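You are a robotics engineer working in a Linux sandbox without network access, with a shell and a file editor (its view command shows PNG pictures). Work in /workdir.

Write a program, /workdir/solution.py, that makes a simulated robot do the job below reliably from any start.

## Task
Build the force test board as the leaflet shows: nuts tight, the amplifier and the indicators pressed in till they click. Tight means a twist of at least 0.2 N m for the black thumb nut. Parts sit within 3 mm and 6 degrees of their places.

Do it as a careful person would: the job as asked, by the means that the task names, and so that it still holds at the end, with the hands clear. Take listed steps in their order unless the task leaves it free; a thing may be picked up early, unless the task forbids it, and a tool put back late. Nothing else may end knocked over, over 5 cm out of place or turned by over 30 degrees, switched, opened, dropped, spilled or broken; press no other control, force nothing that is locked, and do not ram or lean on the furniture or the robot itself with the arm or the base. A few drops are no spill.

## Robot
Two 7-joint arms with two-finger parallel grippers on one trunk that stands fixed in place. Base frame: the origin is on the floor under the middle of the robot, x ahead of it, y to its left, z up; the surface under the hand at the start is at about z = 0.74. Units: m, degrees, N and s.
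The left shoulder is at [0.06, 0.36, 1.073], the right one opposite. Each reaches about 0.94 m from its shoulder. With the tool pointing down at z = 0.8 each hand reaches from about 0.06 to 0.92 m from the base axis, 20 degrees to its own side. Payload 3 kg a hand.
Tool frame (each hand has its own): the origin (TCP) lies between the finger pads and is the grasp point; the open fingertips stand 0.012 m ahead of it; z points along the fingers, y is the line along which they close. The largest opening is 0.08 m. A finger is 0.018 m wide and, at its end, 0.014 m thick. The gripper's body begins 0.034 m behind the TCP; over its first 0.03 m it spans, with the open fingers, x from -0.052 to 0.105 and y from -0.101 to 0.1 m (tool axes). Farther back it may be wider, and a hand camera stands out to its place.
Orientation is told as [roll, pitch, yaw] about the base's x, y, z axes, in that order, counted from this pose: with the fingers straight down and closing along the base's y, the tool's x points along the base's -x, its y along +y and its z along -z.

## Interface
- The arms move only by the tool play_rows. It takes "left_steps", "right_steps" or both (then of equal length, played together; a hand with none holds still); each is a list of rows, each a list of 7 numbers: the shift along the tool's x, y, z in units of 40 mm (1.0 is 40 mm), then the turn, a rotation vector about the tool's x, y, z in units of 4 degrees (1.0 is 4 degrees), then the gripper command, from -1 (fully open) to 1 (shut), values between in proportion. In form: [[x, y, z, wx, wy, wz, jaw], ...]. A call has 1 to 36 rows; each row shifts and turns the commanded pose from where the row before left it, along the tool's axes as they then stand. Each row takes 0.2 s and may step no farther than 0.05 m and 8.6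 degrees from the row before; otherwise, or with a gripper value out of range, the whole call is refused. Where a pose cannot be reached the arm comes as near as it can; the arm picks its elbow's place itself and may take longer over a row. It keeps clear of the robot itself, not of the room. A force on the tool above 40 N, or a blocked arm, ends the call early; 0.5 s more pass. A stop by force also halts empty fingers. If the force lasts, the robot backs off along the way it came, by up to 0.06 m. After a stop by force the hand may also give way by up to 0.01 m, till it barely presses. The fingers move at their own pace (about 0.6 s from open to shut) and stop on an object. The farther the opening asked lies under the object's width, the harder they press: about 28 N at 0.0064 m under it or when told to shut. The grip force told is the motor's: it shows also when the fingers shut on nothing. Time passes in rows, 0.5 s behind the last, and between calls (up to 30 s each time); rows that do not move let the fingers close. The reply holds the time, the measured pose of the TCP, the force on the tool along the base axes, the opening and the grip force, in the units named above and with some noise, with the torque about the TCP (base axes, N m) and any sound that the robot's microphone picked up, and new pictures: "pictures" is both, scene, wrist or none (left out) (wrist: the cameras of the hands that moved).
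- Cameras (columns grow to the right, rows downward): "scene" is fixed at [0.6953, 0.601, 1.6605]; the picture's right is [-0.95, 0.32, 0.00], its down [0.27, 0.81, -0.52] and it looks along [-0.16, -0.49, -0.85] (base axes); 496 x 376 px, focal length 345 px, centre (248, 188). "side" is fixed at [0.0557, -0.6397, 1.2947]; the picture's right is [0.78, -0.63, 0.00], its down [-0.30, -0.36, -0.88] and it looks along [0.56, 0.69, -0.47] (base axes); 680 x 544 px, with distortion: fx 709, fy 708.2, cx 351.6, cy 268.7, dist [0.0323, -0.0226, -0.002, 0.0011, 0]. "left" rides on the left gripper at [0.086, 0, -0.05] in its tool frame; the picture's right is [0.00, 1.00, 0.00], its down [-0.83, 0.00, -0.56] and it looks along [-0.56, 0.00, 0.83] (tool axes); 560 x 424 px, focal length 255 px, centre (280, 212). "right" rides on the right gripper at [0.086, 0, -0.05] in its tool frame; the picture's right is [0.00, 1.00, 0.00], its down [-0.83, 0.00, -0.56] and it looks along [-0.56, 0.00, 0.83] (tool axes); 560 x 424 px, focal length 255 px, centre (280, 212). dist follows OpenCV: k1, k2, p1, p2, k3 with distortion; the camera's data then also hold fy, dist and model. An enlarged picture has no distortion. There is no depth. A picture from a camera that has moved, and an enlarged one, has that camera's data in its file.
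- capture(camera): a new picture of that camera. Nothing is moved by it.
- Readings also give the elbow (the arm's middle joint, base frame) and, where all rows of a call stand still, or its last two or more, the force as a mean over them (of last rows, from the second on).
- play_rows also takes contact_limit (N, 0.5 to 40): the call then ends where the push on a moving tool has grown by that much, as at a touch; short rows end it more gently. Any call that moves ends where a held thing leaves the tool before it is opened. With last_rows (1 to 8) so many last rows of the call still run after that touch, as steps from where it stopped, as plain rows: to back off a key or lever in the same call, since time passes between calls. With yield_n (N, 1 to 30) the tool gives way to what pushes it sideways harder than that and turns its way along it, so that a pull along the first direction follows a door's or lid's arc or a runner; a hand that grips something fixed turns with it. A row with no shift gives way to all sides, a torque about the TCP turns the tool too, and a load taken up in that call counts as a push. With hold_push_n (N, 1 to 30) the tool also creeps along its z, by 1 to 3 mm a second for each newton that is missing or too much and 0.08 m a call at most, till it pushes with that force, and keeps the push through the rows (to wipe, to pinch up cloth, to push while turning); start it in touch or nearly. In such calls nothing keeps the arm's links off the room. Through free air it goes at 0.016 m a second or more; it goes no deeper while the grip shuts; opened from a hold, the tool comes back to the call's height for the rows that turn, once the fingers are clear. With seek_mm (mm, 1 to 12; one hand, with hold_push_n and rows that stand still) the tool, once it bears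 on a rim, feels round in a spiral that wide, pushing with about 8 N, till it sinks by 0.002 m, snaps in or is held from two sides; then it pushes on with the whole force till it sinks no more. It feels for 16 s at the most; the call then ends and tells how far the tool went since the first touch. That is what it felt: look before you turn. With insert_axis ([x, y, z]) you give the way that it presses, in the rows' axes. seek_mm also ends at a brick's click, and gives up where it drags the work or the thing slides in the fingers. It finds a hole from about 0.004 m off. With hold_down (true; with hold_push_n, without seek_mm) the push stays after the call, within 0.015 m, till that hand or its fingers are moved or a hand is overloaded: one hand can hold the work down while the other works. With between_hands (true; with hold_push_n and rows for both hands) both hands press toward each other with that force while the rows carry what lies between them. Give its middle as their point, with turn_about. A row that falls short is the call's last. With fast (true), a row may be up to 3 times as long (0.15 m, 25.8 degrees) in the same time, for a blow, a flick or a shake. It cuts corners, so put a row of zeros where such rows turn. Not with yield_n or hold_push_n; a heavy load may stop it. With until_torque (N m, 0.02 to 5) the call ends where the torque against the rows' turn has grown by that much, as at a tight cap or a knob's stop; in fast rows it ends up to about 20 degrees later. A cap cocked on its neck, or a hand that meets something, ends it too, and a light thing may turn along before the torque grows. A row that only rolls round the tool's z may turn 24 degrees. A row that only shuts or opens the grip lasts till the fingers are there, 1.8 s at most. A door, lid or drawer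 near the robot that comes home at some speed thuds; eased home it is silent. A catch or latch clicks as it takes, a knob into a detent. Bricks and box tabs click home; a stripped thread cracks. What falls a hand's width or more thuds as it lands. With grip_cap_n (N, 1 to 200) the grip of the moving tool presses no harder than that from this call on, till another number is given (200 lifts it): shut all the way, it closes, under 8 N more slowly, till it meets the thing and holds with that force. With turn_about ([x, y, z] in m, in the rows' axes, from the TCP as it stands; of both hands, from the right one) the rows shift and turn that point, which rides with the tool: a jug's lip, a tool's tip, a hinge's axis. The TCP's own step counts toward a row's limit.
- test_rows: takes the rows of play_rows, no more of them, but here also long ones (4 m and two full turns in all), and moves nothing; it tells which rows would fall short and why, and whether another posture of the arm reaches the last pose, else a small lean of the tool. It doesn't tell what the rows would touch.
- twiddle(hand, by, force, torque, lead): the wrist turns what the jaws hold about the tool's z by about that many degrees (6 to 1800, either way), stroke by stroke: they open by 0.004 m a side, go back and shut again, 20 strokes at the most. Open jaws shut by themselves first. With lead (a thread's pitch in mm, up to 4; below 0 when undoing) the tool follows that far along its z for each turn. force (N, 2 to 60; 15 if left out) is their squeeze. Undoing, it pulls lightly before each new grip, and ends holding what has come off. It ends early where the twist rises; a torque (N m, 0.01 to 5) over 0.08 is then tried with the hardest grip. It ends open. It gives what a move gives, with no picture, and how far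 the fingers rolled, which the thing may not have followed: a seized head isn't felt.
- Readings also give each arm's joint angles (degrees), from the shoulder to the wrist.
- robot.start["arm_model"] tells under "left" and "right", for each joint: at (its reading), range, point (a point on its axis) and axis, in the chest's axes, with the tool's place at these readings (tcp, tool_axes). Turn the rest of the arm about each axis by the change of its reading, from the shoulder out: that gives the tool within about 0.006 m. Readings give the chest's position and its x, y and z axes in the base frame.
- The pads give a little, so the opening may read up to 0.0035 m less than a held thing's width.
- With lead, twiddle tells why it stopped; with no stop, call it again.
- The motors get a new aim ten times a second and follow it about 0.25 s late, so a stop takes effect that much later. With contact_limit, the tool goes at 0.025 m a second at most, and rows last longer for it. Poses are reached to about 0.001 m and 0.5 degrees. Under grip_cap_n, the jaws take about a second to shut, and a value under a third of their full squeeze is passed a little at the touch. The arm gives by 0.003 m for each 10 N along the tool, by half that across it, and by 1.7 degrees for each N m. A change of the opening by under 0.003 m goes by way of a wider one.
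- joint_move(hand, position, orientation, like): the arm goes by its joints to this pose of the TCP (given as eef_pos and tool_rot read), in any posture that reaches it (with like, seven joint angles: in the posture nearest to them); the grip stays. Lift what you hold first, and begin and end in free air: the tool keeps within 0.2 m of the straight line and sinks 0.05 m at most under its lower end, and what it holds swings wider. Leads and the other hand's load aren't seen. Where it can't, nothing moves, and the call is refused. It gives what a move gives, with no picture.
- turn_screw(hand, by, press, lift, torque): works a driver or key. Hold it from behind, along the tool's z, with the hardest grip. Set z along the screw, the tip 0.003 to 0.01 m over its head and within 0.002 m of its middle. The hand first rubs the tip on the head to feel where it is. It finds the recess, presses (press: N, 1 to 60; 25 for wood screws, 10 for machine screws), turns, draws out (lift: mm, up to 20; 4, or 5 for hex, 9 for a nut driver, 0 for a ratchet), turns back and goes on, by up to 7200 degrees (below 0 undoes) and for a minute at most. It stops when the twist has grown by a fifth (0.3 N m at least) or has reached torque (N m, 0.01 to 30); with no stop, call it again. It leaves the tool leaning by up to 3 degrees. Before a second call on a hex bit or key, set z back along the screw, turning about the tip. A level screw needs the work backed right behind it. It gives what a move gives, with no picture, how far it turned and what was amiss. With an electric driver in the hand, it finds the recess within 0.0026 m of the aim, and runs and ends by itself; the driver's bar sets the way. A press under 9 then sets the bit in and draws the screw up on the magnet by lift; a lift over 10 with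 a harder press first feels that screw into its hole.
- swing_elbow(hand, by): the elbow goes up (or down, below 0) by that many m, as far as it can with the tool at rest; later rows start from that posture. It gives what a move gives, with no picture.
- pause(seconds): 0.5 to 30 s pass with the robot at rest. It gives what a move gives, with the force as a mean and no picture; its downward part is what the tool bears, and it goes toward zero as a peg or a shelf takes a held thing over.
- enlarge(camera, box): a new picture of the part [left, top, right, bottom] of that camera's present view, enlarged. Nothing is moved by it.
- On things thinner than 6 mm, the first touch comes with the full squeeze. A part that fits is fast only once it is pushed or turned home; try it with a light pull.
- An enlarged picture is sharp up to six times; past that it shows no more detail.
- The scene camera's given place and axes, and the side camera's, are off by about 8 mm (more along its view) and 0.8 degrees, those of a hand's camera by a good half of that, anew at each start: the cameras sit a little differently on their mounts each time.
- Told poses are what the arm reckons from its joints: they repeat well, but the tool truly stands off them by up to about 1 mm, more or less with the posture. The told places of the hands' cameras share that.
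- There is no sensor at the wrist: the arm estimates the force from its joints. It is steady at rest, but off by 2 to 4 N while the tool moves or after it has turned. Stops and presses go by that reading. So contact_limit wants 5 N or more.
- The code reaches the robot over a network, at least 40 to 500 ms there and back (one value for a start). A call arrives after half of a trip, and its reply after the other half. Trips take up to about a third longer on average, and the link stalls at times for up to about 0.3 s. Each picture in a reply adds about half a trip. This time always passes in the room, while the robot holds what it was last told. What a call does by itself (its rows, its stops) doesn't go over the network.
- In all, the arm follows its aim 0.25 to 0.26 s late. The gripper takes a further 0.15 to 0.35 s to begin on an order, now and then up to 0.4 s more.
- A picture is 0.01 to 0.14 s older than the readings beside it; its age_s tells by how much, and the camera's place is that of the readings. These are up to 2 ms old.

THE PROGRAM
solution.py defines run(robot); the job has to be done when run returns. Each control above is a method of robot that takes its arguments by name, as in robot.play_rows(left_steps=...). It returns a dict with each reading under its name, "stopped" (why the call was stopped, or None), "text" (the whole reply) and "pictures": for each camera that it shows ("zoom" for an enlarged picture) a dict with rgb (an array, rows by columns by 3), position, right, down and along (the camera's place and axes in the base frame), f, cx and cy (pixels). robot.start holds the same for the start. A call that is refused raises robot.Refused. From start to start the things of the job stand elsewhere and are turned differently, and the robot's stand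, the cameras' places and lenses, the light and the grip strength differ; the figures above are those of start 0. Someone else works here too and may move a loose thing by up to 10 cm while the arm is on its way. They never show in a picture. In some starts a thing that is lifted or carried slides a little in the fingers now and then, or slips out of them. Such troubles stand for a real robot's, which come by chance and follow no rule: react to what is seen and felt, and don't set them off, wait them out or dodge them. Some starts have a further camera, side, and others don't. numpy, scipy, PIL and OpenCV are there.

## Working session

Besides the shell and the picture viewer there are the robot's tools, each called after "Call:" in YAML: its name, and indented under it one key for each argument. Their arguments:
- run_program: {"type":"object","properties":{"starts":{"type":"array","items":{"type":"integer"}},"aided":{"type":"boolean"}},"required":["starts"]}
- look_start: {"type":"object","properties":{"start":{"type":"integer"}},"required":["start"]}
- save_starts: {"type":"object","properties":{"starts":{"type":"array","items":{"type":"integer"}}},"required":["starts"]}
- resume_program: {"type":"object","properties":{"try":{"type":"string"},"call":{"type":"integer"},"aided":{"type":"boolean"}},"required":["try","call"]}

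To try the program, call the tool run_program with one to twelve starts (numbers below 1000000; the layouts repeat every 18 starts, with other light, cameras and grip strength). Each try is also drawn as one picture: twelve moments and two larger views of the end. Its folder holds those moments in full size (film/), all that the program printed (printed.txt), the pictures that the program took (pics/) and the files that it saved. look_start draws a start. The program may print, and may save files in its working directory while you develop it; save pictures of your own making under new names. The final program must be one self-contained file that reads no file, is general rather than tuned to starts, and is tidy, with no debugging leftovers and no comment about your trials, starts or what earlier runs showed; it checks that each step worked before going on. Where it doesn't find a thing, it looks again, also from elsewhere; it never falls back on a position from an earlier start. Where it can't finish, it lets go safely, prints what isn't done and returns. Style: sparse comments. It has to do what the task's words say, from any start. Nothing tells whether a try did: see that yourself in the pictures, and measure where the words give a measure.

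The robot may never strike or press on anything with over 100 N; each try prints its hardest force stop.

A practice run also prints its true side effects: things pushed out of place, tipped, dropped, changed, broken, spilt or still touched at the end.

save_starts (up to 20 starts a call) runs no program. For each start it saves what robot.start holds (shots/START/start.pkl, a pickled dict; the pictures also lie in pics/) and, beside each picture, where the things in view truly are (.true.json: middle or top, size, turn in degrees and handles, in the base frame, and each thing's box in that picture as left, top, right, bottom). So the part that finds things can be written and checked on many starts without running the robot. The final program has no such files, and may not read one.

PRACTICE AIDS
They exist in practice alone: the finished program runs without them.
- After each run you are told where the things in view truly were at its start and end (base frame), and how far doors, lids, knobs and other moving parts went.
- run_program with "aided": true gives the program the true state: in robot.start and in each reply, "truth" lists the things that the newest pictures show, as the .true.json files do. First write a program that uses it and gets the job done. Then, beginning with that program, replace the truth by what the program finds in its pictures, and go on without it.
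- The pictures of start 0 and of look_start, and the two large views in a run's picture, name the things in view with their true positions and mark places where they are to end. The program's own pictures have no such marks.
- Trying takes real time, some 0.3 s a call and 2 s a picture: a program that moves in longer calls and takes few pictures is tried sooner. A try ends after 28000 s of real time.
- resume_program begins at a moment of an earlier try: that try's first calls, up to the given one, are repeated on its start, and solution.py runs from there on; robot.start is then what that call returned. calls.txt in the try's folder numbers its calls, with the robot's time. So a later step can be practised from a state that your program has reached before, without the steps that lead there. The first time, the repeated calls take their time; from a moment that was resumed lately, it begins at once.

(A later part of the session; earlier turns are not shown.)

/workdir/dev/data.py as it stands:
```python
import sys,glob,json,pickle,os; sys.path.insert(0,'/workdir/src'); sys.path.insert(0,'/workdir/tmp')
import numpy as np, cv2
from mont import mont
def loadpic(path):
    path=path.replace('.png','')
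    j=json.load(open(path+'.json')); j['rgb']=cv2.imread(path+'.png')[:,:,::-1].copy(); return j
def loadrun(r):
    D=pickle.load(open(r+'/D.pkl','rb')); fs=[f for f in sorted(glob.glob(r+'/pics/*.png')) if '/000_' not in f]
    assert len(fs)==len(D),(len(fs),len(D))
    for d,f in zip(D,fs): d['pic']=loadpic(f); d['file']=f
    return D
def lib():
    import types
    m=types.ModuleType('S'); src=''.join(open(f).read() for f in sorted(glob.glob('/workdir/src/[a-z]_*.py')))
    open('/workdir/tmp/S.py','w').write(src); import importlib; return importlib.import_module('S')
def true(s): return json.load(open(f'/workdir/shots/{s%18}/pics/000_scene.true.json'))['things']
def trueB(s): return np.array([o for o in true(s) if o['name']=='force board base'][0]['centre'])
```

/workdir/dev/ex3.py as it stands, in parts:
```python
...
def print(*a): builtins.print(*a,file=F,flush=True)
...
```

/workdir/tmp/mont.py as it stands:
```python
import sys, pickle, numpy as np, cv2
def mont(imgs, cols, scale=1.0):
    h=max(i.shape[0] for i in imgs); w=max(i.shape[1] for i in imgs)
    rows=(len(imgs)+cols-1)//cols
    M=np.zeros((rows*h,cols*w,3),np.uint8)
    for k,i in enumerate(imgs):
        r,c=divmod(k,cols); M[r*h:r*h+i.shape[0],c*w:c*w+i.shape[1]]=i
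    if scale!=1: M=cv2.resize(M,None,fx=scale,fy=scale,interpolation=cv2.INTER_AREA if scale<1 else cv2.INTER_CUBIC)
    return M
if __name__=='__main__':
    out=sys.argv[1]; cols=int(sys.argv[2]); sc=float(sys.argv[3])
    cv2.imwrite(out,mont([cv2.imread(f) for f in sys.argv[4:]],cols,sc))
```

View /workdir/tmp/m.png

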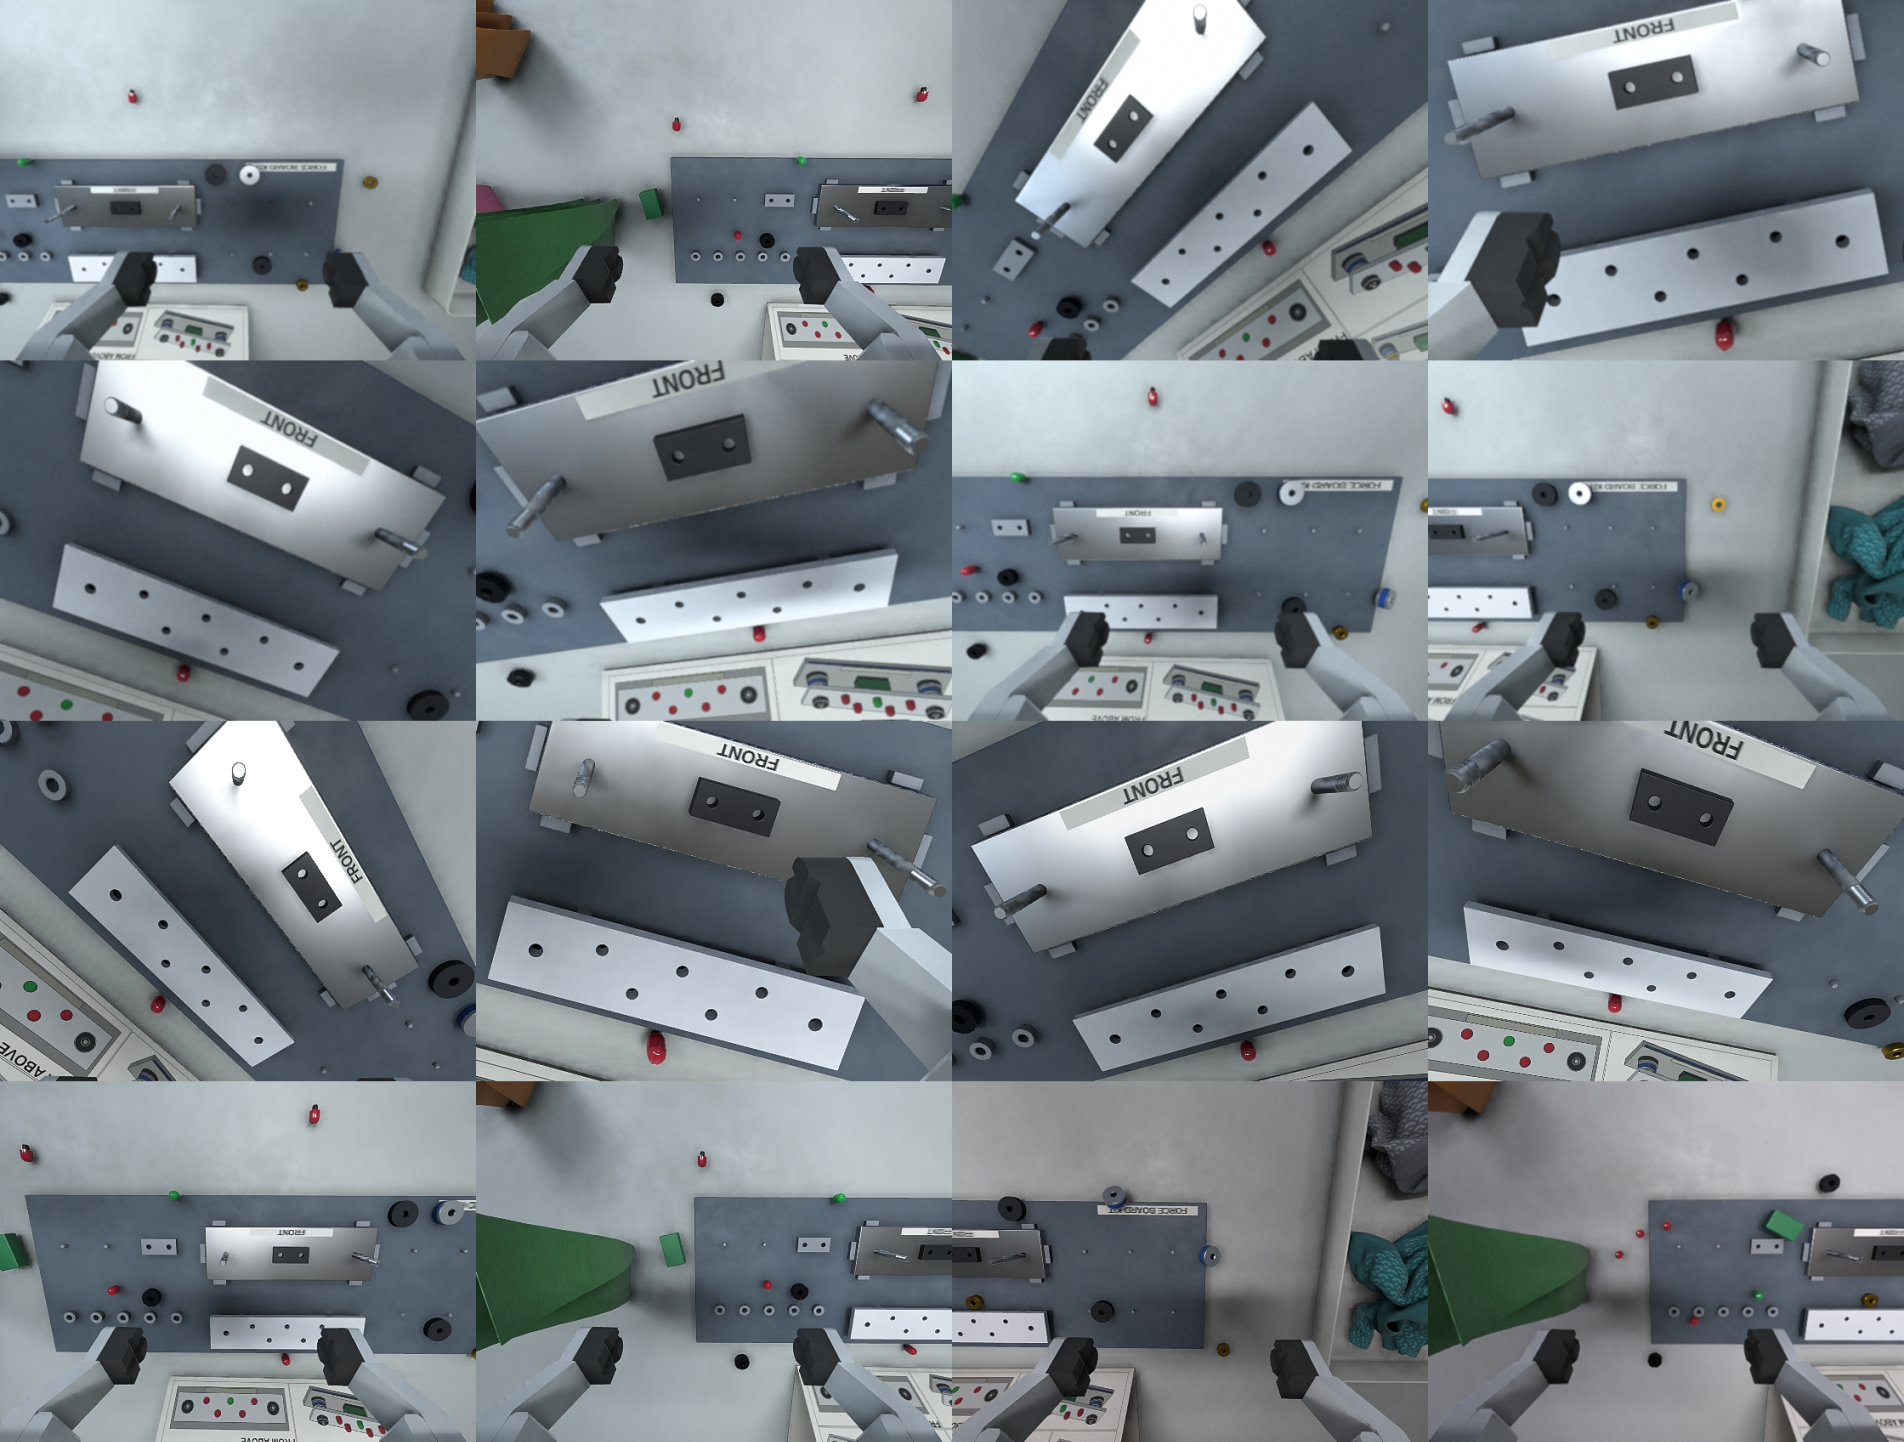

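```bash
cd /workdir; python3 - <<'E'
import sys; sys.path.insert(0,'dev')
from data import *
ims=[]
for s in range(18,24):
    for d in loadrun(f'runs/007_start{s}'):
        if d['tag']=='part' and (d['o']['tilt']!=0 or 'nut' in d['o']['name'] or 'damper' in d['o']['name'] or 'amp' in d['o']['name']):
            im=d['pic']['rgb'][:,:,::-1].copy()[:,68:492]; cv2.putText(im,f"{s} {d['o']['tilt']}",(5,40),0,1.4,(0,255,255),3); ims.append(im)
print(len(ims)); cv2.imwrite('tmp/m.png',mont(ims,12,0.39))
E
```

```text
78
```

View /workdir/tmp/m.png

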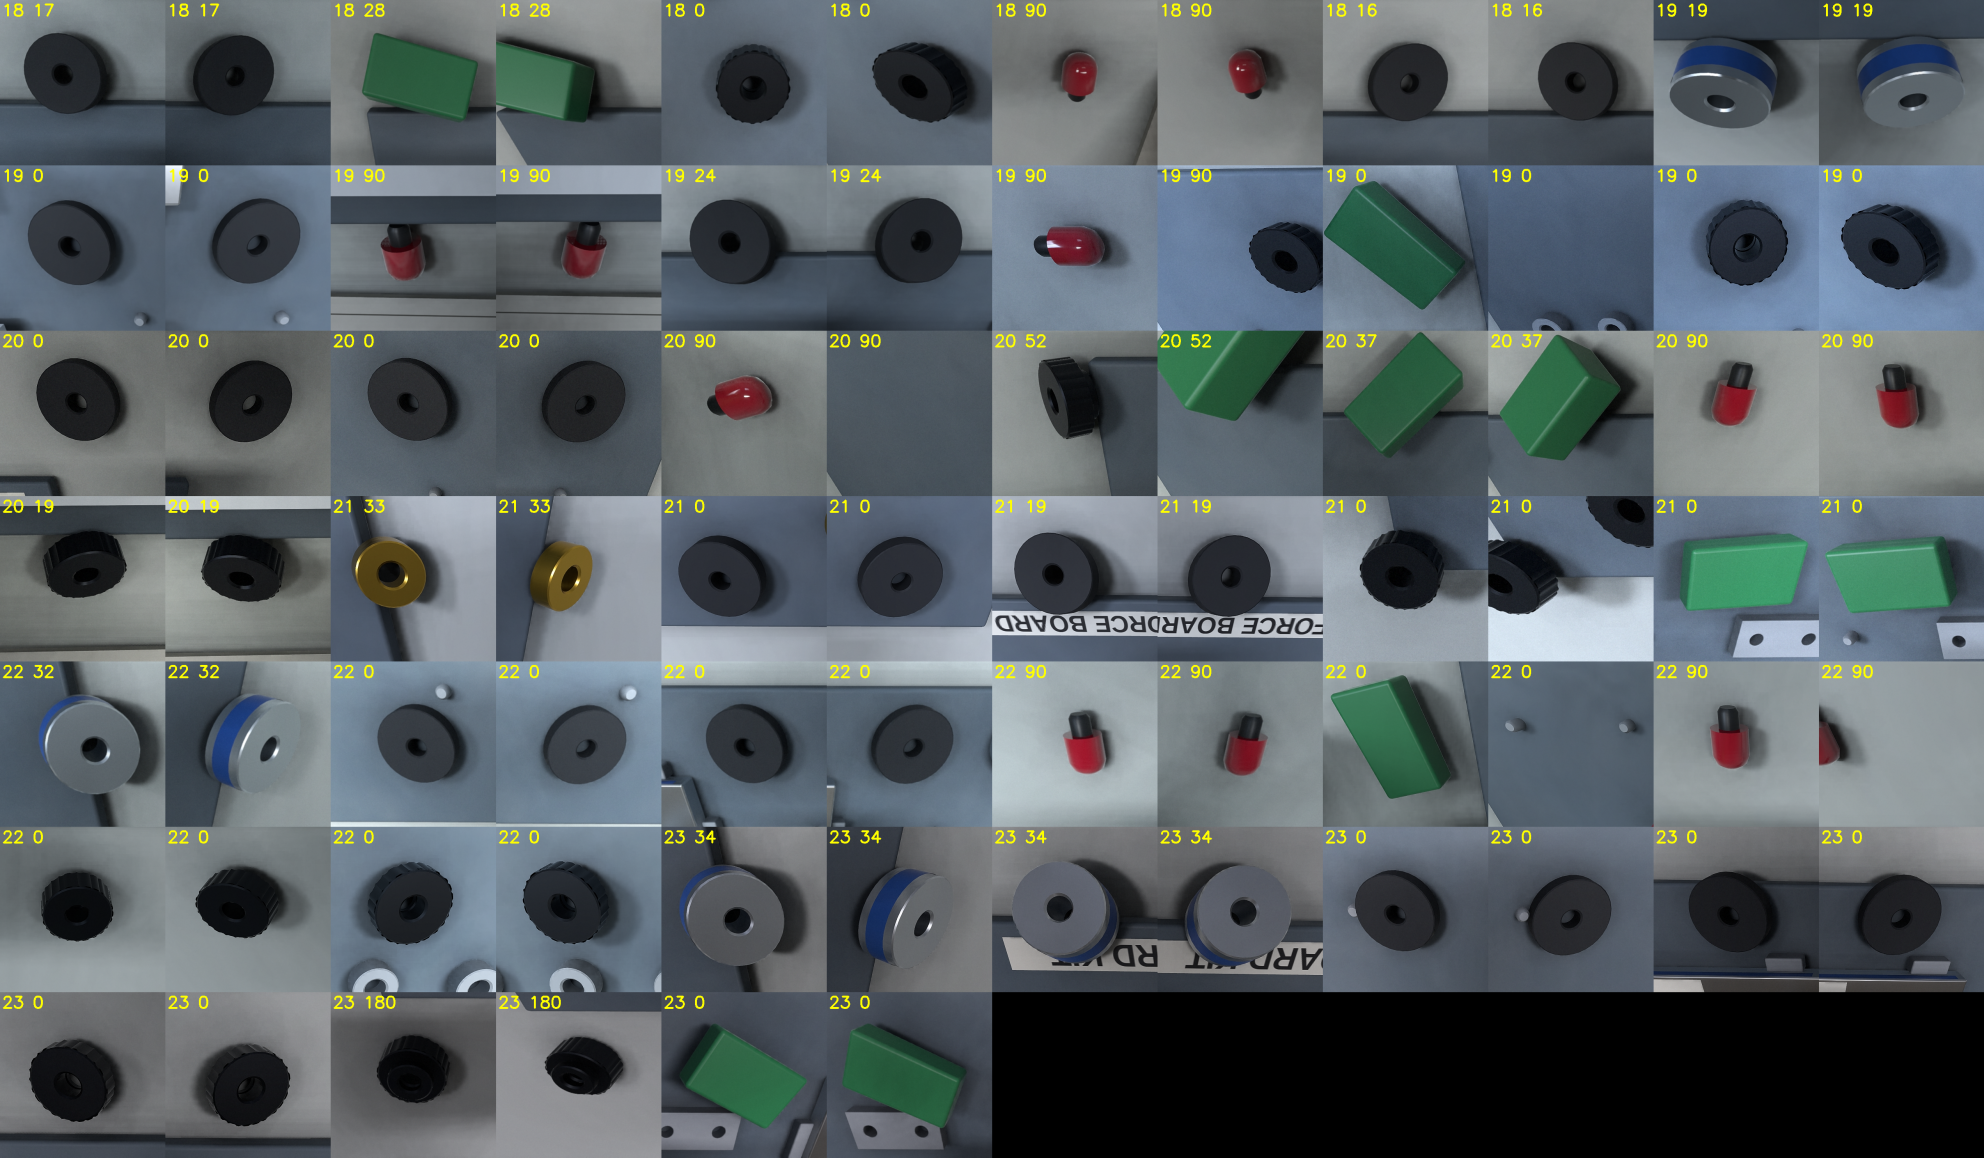

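```bash
cd /workdir && ls -la . src dev tmp runs | head -120 && cat src/a_core.py
```

```text
.:
total 56
drwxr-xr-x  9 agent agent  4096 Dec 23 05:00 .
drwxr-xr-x 22 root  root   4096 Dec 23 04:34 ..
drwxr-xr-x  2 agent agent  4096 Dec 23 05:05 dev
drwxr-xr-x  2 agent agent  4096 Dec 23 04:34 pics
drwxr-xr-x 12 agent agent  4096 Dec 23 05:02 runs
drwxr-xr-x 24 agent agent  4096 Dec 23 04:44 shots
-rw-r--r--  1 agent agent 13348 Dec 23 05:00 solution.py
drwxr-xr-x  2 agent agent  4096 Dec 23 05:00 src
drwxr-xr-x  3 agent agent  4096 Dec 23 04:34 start0
drwxr-xr-x  2 agent agent  4096 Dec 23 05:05 tmp

dev:
total 40
drwxr-xr-x 2 agent agent 4096 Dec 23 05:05 .
drwxr-xr-x 9 agent agent 4096 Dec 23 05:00 ..
-rw-r--r-- 1 agent agent  975 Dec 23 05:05 data.py
-rw-r--r-- 1 agent agent 1144 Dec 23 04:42 ex1.py
-rw-r--r-- 1 agent agent 1684 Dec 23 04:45 ex2.py
-rw-r--r-- 1 agent agent 2632 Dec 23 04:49 ex3.py
-rw-r--r-- 1 agent agent 2303 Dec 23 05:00 ex4.py
-rw-r--r-- 1 agent agent 2308 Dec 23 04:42 exlib.py
-rw-r--r-- 1 agent agent  483 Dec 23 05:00 log.py
-rw-r--r-- 1 agent agent  838 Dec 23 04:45 pic.py

runs:
total 48
drwxr-xr-x 12 agent agent 4096 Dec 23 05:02 .
drwxr-xr-x  9 agent agent 4096 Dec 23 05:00 ..
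drwxr-xr-x  4 agent agent 4096 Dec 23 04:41 002_start4
drwxr-xr-x  4 agent agent 4096 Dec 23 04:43 003_start11
drwxr-xr-x  4 agent agent 4096 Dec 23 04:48 005_start3
drwxr-xr-x  4 agent agent 4096 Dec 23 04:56 006_start14
drwxr-xr-x  4 agent agent 4096 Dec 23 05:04 007_start18
drwxr-xr-x  4 agent agent 4096 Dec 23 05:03 007_start19
drwxr-xr-x  4 agent agent 4096 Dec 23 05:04 007_start20
drwxr-xr-x  4 agent agent 4096 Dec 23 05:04 007_start21
drwxr-xr-x  4 agent agent 4096 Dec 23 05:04 007_start22
drwxr-xr-x  4 agent agent 4096 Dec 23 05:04 007_start23

src:
total 20
drwxr-xr-x 2 agent agent  4096 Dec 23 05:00 .
drwxr-xr-x 9 agent agent  4096 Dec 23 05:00 ..
-rw-r--r-- 1 agent agent 10562 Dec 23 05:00 a_core.py

tmp:
total 6000
drwxr-xr-x 2 agent agent    4096 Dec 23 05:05 .
drwxr-xr-x 9 agent agent    4096 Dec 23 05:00 ..
-rw-r--r-- 1 agent agent   10562 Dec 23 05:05 S.py
-rw-r--r-- 1 agent agent 2450314 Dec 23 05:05 m.png
-rw-r--r-- 1 agent agent 3662753 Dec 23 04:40 m2.png
-rw-r--r-- 1 agent agent     613 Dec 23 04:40 mont.py
"""Builds the force test board: finds the parts with the hand cameras and fits them in the leaflet's order."""
import itertools
from collections import namedtuple

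import cv2
import numpy as np
from scipy import ndimage
from scipy.optimize import least_squares
from scipy.spatial.transform import Rotation

MM = 0.001
EX, EY, UP = np.eye(3)
TOOL_DOWN = np.diag([-1.0, 1.0, -1.0])
FINGERTIP = 12 * MM
CAMERA_AT = np.array([0.086, 0.0, -0.05])
CAMERA_AXES = np.array([[0.0, 1.0, 0.0], [-0.8272, 0.0, -0.5619], [-0.5619, 0.0, 0.8272]])
PICTURE_SIZE = np.array([560.0, 424.0])


class Trouble(Exception):
    """A step did not work out."""


# ---------------------------------------------------------------- geometry

def vec(*values):
    return np.array(values, float)


def norm(v):
    return float(np.linalg.norm(v))


def unit(v):
    return v / np.maximum(np.linalg.norm(v, axis=-1, keepdims=True), 1e-12)


def rotation(rotvec):
    return cv2.Rodrigues(np.asarray(rotvec, float))[0]


def turn(axis, degrees):
    return rotation(np.asarray(axis) * np.radians(degrees))


def angle(a, b):
    return float(np.degrees(np.arccos(np.clip(unit(a) @ unit(b), -1, 1))))


def swing(a, b):
    """The shortest rotation vector that takes direction a to direction b."""
    axis = np.cross(a, b)
    if norm(axis) < 1e-9:
        axis = np.cross(a, EX if abs(a[0]) < 0.9 else EY)
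    return unit(axis) * np.radians(angle(a, b))


def heading(v):
    return float(np.degrees(np.arctan2(v[1], v[0])))


def wrap(degrees, about=0.0):
    return (degrees - about + 180) % 360 - 180 + about


class Pose(namedtuple("Pose", "p R")):
    def __matmul__(self, other):
        return Pose(self.p + self.R @ other.p, self.R @ other.R)

    def inverse(self):
        return Pose(-self.R.T @ self.p, self.R.T)

    def map(self, points):
        return self.p + np.asarray(points) @ self.R.T

    def shifted(self, by):
        return Pose(self.p + by, self.R)

    def at_height(self, z):
        return Pose(vec(self.p[0], self.p[1], z), self.R)

    def back(self, distance):
        return Pose(self.p - distance * self.R[:, 2], self.R)

    @property
    def axis(self):
        return self.R[:, 2]


def tool_axes(yaw=0.0, pitch=0.0):
    return turn(UP, yaw) @ turn(EY, pitch) @ TOOL_DOWN


def lean_and_yaw(R):
    lean = swing(-UP, R[:, 2])
    return lean, heading(-(rotation(-lean) @ R)[:, 0])


# ---------------------------------------------------------------- pictures

class View:
    """A hand camera's picture, with the pose of the tool that it was taken from."""

    def __init__(self, picture, mount):
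        self.rgb = np.ascontiguousarray(picture["rgb"], dtype=np.uint8)
        self.f = float(picture["f"])
        self.centre = vec(picture["cx"], picture["cy"]) - 0.5
        u, _, vt = np.linalg.svd(np.array([picture[k] for k in ("right", "down", "along")], float).T)
        self.told = Pose(np.array(picture["position"], float), u @ vt)
        self.tool = self.told @ Pose(CAMERA_AT, CAMERA_AXES.T).inverse()
        self.remount(mount)

    def remount(self, mount):
        self.eye = self.told @ Pose(mount[:3], rotation(mount[3:]))

    def project(self, points):
        local = (np.asarray(points) - self.eye.p) @ self.eye.R
        return self.centre + self.f * local[..., :2] / np.maximum(local[..., 2:], 1e-3)

    def rays(self, pixels):
        flat = (np.asarray(pixels, float) - self.centre) / self.f
        return unit(np.concatenate([flat, np.ones_like(flat[..., :1])], -1) @ self.eye.R.T)

    def on_level(self, pixels, z):
        rays = self.rays(pixels)
        return self.eye.p + rays * (z - self.eye.p[2]) / np.minimum(rays[..., 2:], -1e-3)

    def scale(self, point):
        """Pixels to the metre at that point."""
        return self.f / max(float((point - self.eye.p) @ self.eye.axis), 1e-3)

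    def inside(self, pixels, margin=0.0):
        size = np.array(self.rgb.shape[1::-1]) - 1
        return np.all((pixels >= margin) & (pixels <= size - margin), axis=-1)


def sample(image, pixels):
    pixels = np.asarray(pixels, np.float32)
    shape = pixels.shape[:-1]
    grid = pixels.reshape(-1, shape[-1], 2)
    values = cv2.remap(image, grid[..., 0], grid[..., 1], cv2.INTER_LINEAR, borderMode=cv2.BORDER_REPLICATE)
    return values.reshape(shape + image.shape[2:])


# ---------------------------------------------------------------- arms

Posture = namedtuple("Posture", "stretch wrist elbow roll bend spin")


class Arm:
    UPPER, FORE, FORE_SKEW, WRIST_OFFSET, HAND = 0.3266, 0.3928, np.radians(12.1), 0.088, 0.207

    def __init__(self, robot, side):
        self.robot, self.side = robot, side
        self.sign = 1 if side == "left" else -1
        chest = Pose(np.array(robot.start["chest position"], float), np.array(robot.start["chest axes"], float).T)
        self.shoulder = chest.map(robot.start["arm_model"][side]["point"][0])
        self.mount = np.zeros(6)
        self.focal = robot.start["pictures"][side]["f"]
        self.jaw = -1.0
        self.read(robot.start)
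        self.aim = self.pose

    def read(self, reply):
        self.reply = reply
        turned = Rotation.from_euler("xyz", reply[self.side + "_tool_rot"], degrees=True).as_matrix()
        self.pose = Pose(np.array(reply[self.side + "_eef_pos"], float), turned @ TOOL_DOWN)
        self.force = np.array(reply[self.side + "_ft_force"], float)
        self.width = float(reply[self.side + "_width"])
        return reply

    def azimuth(self, point):
        return heading(point - self.shoulder)

    def posture(self, pose):
        """Where the wrist and the elbow go for that tool pose, with the elbow up."""
        z = pose.axis
        fore = unit((pose.p - self.shoulder) * vec(1, 1, 0)) - 0.3 * UP
        for _ in range(4):
            out = unit(fore - (fore @ z) * z)
            wrist = pose.p - self.HAND * z - self.WRIST_OFFSET * out
            reach = wrist - self.shoulder
            d = min(norm(reach), self.UPPER + self.FORE - 1e-4)
            along = unit(reach)
            above = unit(UP - along[2] * along)
            dip = np.arccos(np.clip((d * d + self.FORE ** 2 - self.UPPER ** 2) / (2 * d * self.FORE), -1, 1))
            fore = along * np.cos(dip + self.FORE_SKEW) - above * np.sin(dip + self.FORE_SKEW)
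        elbow = wrist - self.FORE * (along * np.cos(dip) - above * np.sin(dip))
        spin = np.degrees(np.arctan2(out @ pose.R[:, 1], -out @ pose.R[:, 0]))
        return Posture(norm(reach) / (self.UPPER + self.FORE), wrist, elbow,
                       angle(np.cross(fore, z), np.cross(above, along)), angle(fore, z),
                       wrap(-self.sign * spin, -45))

    def reaches(self, pose, stretch=0.98):
        q = self.posture(pose)
        return 0.36 < q.stretch < stretch and q.roll < 100 and 14 < q.bend < 150 and -197 < q.spin < 107

    def between(self, a, b, step=0.048, turn_step=8.3):
        """Poses from a to b, turning the way that the last joint allows."""
        (lean_a, yaw_a), (lean_b, yaw_b) = lean_and_yaw(a.R), lean_and_yaw(b.R)
        expected = (self.azimuth(b.p) - self.azimuth(a.p)
                    + self.sign * (self.posture(b).spin - self.posture(a).spin))
        twist = wrap(yaw_b - yaw_a, expected)
        sweep = np.hypot(twist, np.degrees(norm(lean_b - lean_a)))
        count = int(max(1, np.ceil(norm(b.p - a.p) / step), np.ceil(sweep / turn_step)))
        while True:
            poses = [Pose(a.p + t * (b.p - a.p), rotation(lean_a + t * (lean_b - lean_a)) @ tool_axes(yaw_a + t * twist))
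                     for t in np.linspace(0, 1, count + 1)]
            if all(np.trace(u.R.T @ v.R) > 1 + 2 * np.cos(np.radians(8.5)) for u, v in zip(poses, poses[1:])):
                return poses[1:]
            count += 1

    def rows(self, poses):
        rows, last = [], self.aim
        for pose in poses:
            change = last.inverse() @ pose
            spin = Rotation.from_matrix(change.R).as_rotvec(degrees=True)
            rows.append([float(v) for v in (*change.p / 0.04, *spin / 4, self.jaw)])
            last = pose
        return rows

    def play(self, poses, **options):
        """Plays poses as rows; False if the arm was stopped on the way."""
        for first in range(0, len(poses), 36):
            chunk = poses[first:first + 36]
            self.read(self.robot.play_rows(**{self.side + "_steps": self.rows(chunk)}, **options))
            self.arrived(chunk[-1])
            if self.reply["stopped"]:
                return False
        return True

    def arrived(self, goal):
        """Keeps track of the commanded pose, which the arm follows only to within its dead band."""
        slip = self.pose.p - goal.p
        twist = Rotation.from_matrix(self.pose.R @ goal.R.T).as_rotvec()
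        if self.reply["stopped"] or norm(slip) > 2 * MM or norm(twist) > np.radians(1.2):
            self.aim = self.pose
        else:
            self.aim = Pose(goal.p + 0.2 * slip, rotation(0.2 * twist) @ goal.R)

    def move(self, *goals, step=0.048, **options):
        poses, last = [], self.aim
        for goal in goals:
            poses += self.between(last, goal, step)
            last = goal
        return self.play(poses, **options)

    def hold(self, rows=1, **options):
        return self.play([self.aim] * rows, **options)

    def set_opening(self, width):
        self.jaw = float(np.clip(1 - width / 0.04, -1, 1))

    def grip(self, width):
        self.set_opening(width)
        self.hold()

    def heard(self, sound):
        return sound in self.reply["text"].lower()

    def look(self):
        return View(self.robot.capture(camera=self.side)["pictures"][self.side], self.mount)

    def zoom(self, points, margin):
        """An enlarged picture that holds these points with that margin (m) round them."""
        eye = self.pose @ Pose(CAMERA_AT, CAMERA_AXES.T) @ Pose(self.mount[:3], rotation(self.mount[3:]))
        local = eye.inverse().map(np.reshape(points, (-1, 3)))
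        depth = np.maximum(local[:, 2:], 0.02)
        pixels = PICTURE_SIZE / 2 + self.focal * local[:, :2] / depth
        pad = self.focal * margin * np.hypot(1, local[:, :2] / depth) / depth
        low, high = (pixels - pad).min(0), (pixels + pad).max(0)
        size = PICTURE_SIZE * np.clip(((high - low) / PICTURE_SIZE).max(), 1 / 6, 1)
        corner = np.clip((low + high - size) / 2, 0, PICTURE_SIZE - size)
        box = [float(v) for v in (*corner, *(corner + size))]
        return View(self.robot.enlarge(camera=self.side, box=box)["pictures"]["zoom"], self.mount)
```

```bash
cd /workdir && cat dev/data.py dev/log.py dev/pic.py tmp/mont.py && cat dev/ex4.py
```

```text
import sys,glob,json,pickle,os; sys.path.insert(0,'/workdir/src'); sys.path.insert(0,'/workdir/tmp')
import numpy as np, cv2
from mont import mont
def loadpic(path):
    path=path.replace('.png','')
    j=json.load(open(path+'.json')); j['rgb']=cv2.imread(path+'.png')[:,:,::-1].copy(); return j
def loadrun(r):
    D=pickle.load(open(r+'/D.pkl','rb')); fs=[f for f in sorted(glob.glob(r+'/pics/*.png')) if '/000_' not in f]
    assert len(fs)==len(D),(len(fs),len(D))
    for d,f in zip(D,fs): d['pic']=loadpic(f); d['file']=f
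    return D
def lib():
    import types
    m=types.ModuleType('S'); src=''.join(open(f).read() for f in sorted(glob.glob('/workdir/src/[a-z]_*.py')))
    open('/workdir/tmp/S.py','w').write(src); import importlib; return importlib.import_module('S')
def true(s): return json.load(open(f'/workdir/shots/{s%18}/pics/000_scene.true.json'))['things']
def trueB(s): return np.array([o for o in true(s) if o['name']=='force board base'][0]['centre'])
import builtins, pickle, time
_F=open('log.txt','w')
def dbg(*a):
    builtins.print(*[np.round(x,4).tolist() if isinstance(x,np.ndarray) else (round(float(x),4) if isinstance(x,(float,np.floating)) else x) for x in a],file=_F,flush=True)
def truth(rep,name=None):
    return [o for o in rep['truth'] if name in (None,o['name'])]
def extra(rep):
    return [l for l in rep['text'].split('\n') if not l.startswith(('left_','right_','chest','time','left j','right j','stops so far'))]
import json, numpy as np, cv2
def load(path):
    path=path.replace('.png','')
    j=json.load(open(path+'.json')); j['rgb']=cv2.imread(path+'.png')[:,:,::-1].copy()
    for k in('position','right','down','along'): j[k]=np.array(j[k])
    return j
def proj(c,P):
    d=np.asarray(P,float)-c['position']; z=d@c['along']
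    return np.stack([c['cx']+c['f']*(d@c['right'])/z, c['cy']+c['f']*(d@c['down'])/z],-1)
def ray(c,uv):
    uv=np.asarray(uv,float); return c['along']+((uv[...,:1]-c['cx'])*c['right']+(uv[...,1:]-c['cy'])*c['down'])/c['f']
def onz(c,uv,z):
    r=ray(c,uv); return c['position']+r*((z-c['position'][2])/r[...,2:])
def tri(cs,uvs):
    A=np.zeros((3,3));b=np.zeros(3)
    for c,uv in zip(cs,uvs):
        r=ray(c,uv);r/=np.linalg.norm(r);M=np.eye(3)-np.outer(r,r);A+=M;b+=M@c['position']
    return np.linalg.solve(A,b)
import sys, pickle, numpy as np, cv2
def mont(imgs, cols, scale=1.0):
    h=max(i.shape[0] for i in imgs); w=max(i.shape[1] for i in imgs)
    rows=(len(imgs)+cols-1)//cols
    M=np.zeros((rows*h,cols*w,3),np.uint8)
    for k,i in enumerate(imgs):
        r,c=divmod(k,cols); M[r*h:r*h+i.shape[0],c*w:c*w+i.shape[1]]=i
    if scale!=1: M=cv2.resize(M,None,fx=scale,fy=scale,interpolation=cv2.INTER_AREA if scale<1 else cv2.INTER_CUBIC)
    return M
if __name__=='__main__':
    out=sys.argv[1]; cols=int(sys.argv[2]); sc=float(sys.argv[3])
    cv2.imwrite(out,mont([cv2.imread(f) for f in sys.argv[4:]],cols,sc))
def run(robot):
    t0=time.time(); T=robot.start
    arms=[Arm(robot,'left'),Arm(robot,'right')]; D=[]
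    B=np.array(truth(T,'force board base')[0]['centre']); B[2]=0
    def rec(tag,A,v,**k):
        D.append(dict(tag=tag,side=A.side,n=len(D),pose=tuple(A.pose),q=A.reply[A.side+'_joint angles'],elbow=A.reply[A.side+'_elbow'],width=A.width,**k))
        dbg(tag,A.side,'t',A.reply['time'],'real',time.time()-t0,A.reply['stopped'],np.array(A.reply[A.side+'_joint angles']),np.array([A.posture(A.pose)[i] for i in(0,3,4,5)]))
    def go(A,P):
        A.move(P)
        dbg('   err',(A.pose.p-P.p)*1e3)
    park=lambda A:Pose(vec(0.40,A.sign*0.46,1.06),tool_axes(0))
    for A in arms:
        go(A,Pose(vec(0.56,A.sign*0.26,1.05),tool_axes(0,20))); rec('first',A,A.look())
    go(arms[1],park(arms[1]))
    for A in arms:
        P=B+[0.09,0,0.77]; az=0.5*A.azimuth(P)
        for yaw,pitch,dist in((az-A.sign*35,5,0.27),(az,28,0.27),(az+A.sign*35,5,0.27),(az,-12,0.24)):
            R=tool_axes(yaw,pitch); look=R@CAMERA_AXES[2]; look=turn(R[:,1],8)@look
            G=Pose(P-dist*look-R@CAMERA_AT,R)
            while not A.reaches(G,0.96): G=G.shifted(0.01*unit((A.shoulder-G.p)*[1,1,0]))
            go(A,G); rec('cal',A,A.zoom([B+[x,y,0.77] for x in(-0.02,0.153) for y in(-0.12,0.12)],0.005))
        for dy,z in((0.08,1.0),(0.36,1.03)):
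            G=Pose(B+[0.0,A.sign*dy,z],tool_axes(0,22))
            while not A.reaches(G,0.96): G=G.shifted(0.01*unit((A.shoulder-G.p)*[1,1,0]))
            go(A,G); rec('survey',A,A.look())
        mine=[o for o in truth(T) if o['name'] not in('force board base','white lamp panel') and (o['centre'][1]>0.5*B[1]+0.0)==(A.sign>0)]
        mine.sort(key=lambda o:-A.sign*o['centre'][1])
        for k,o in enumerate(mine):
            if o['tilt']==0 and k%2 and 'amp' not in o['name']: continue
            p=np.array(o['centre']); ys=np.array([0.075,-0.075])*A.sign+p[1]
            ys+=max(0,B[1]-0.33-ys.min())
            for y in ys:
                G=Pose(vec(min(p[0]+0.03,B[0]+0.15),y,0.885),tool_axes(0))
                while not A.reaches(G,0.97): G=G.shifted([-0.01,0,0])
                go(A,G); rec('part',A,A.zoom(p,0.04 if 'amp' in o['name'] else 0.03),o=o)
        A.move(A.aim.at_height(1.0),park(A))
    pickle.dump(D,open('D.pkl','wb'))
```

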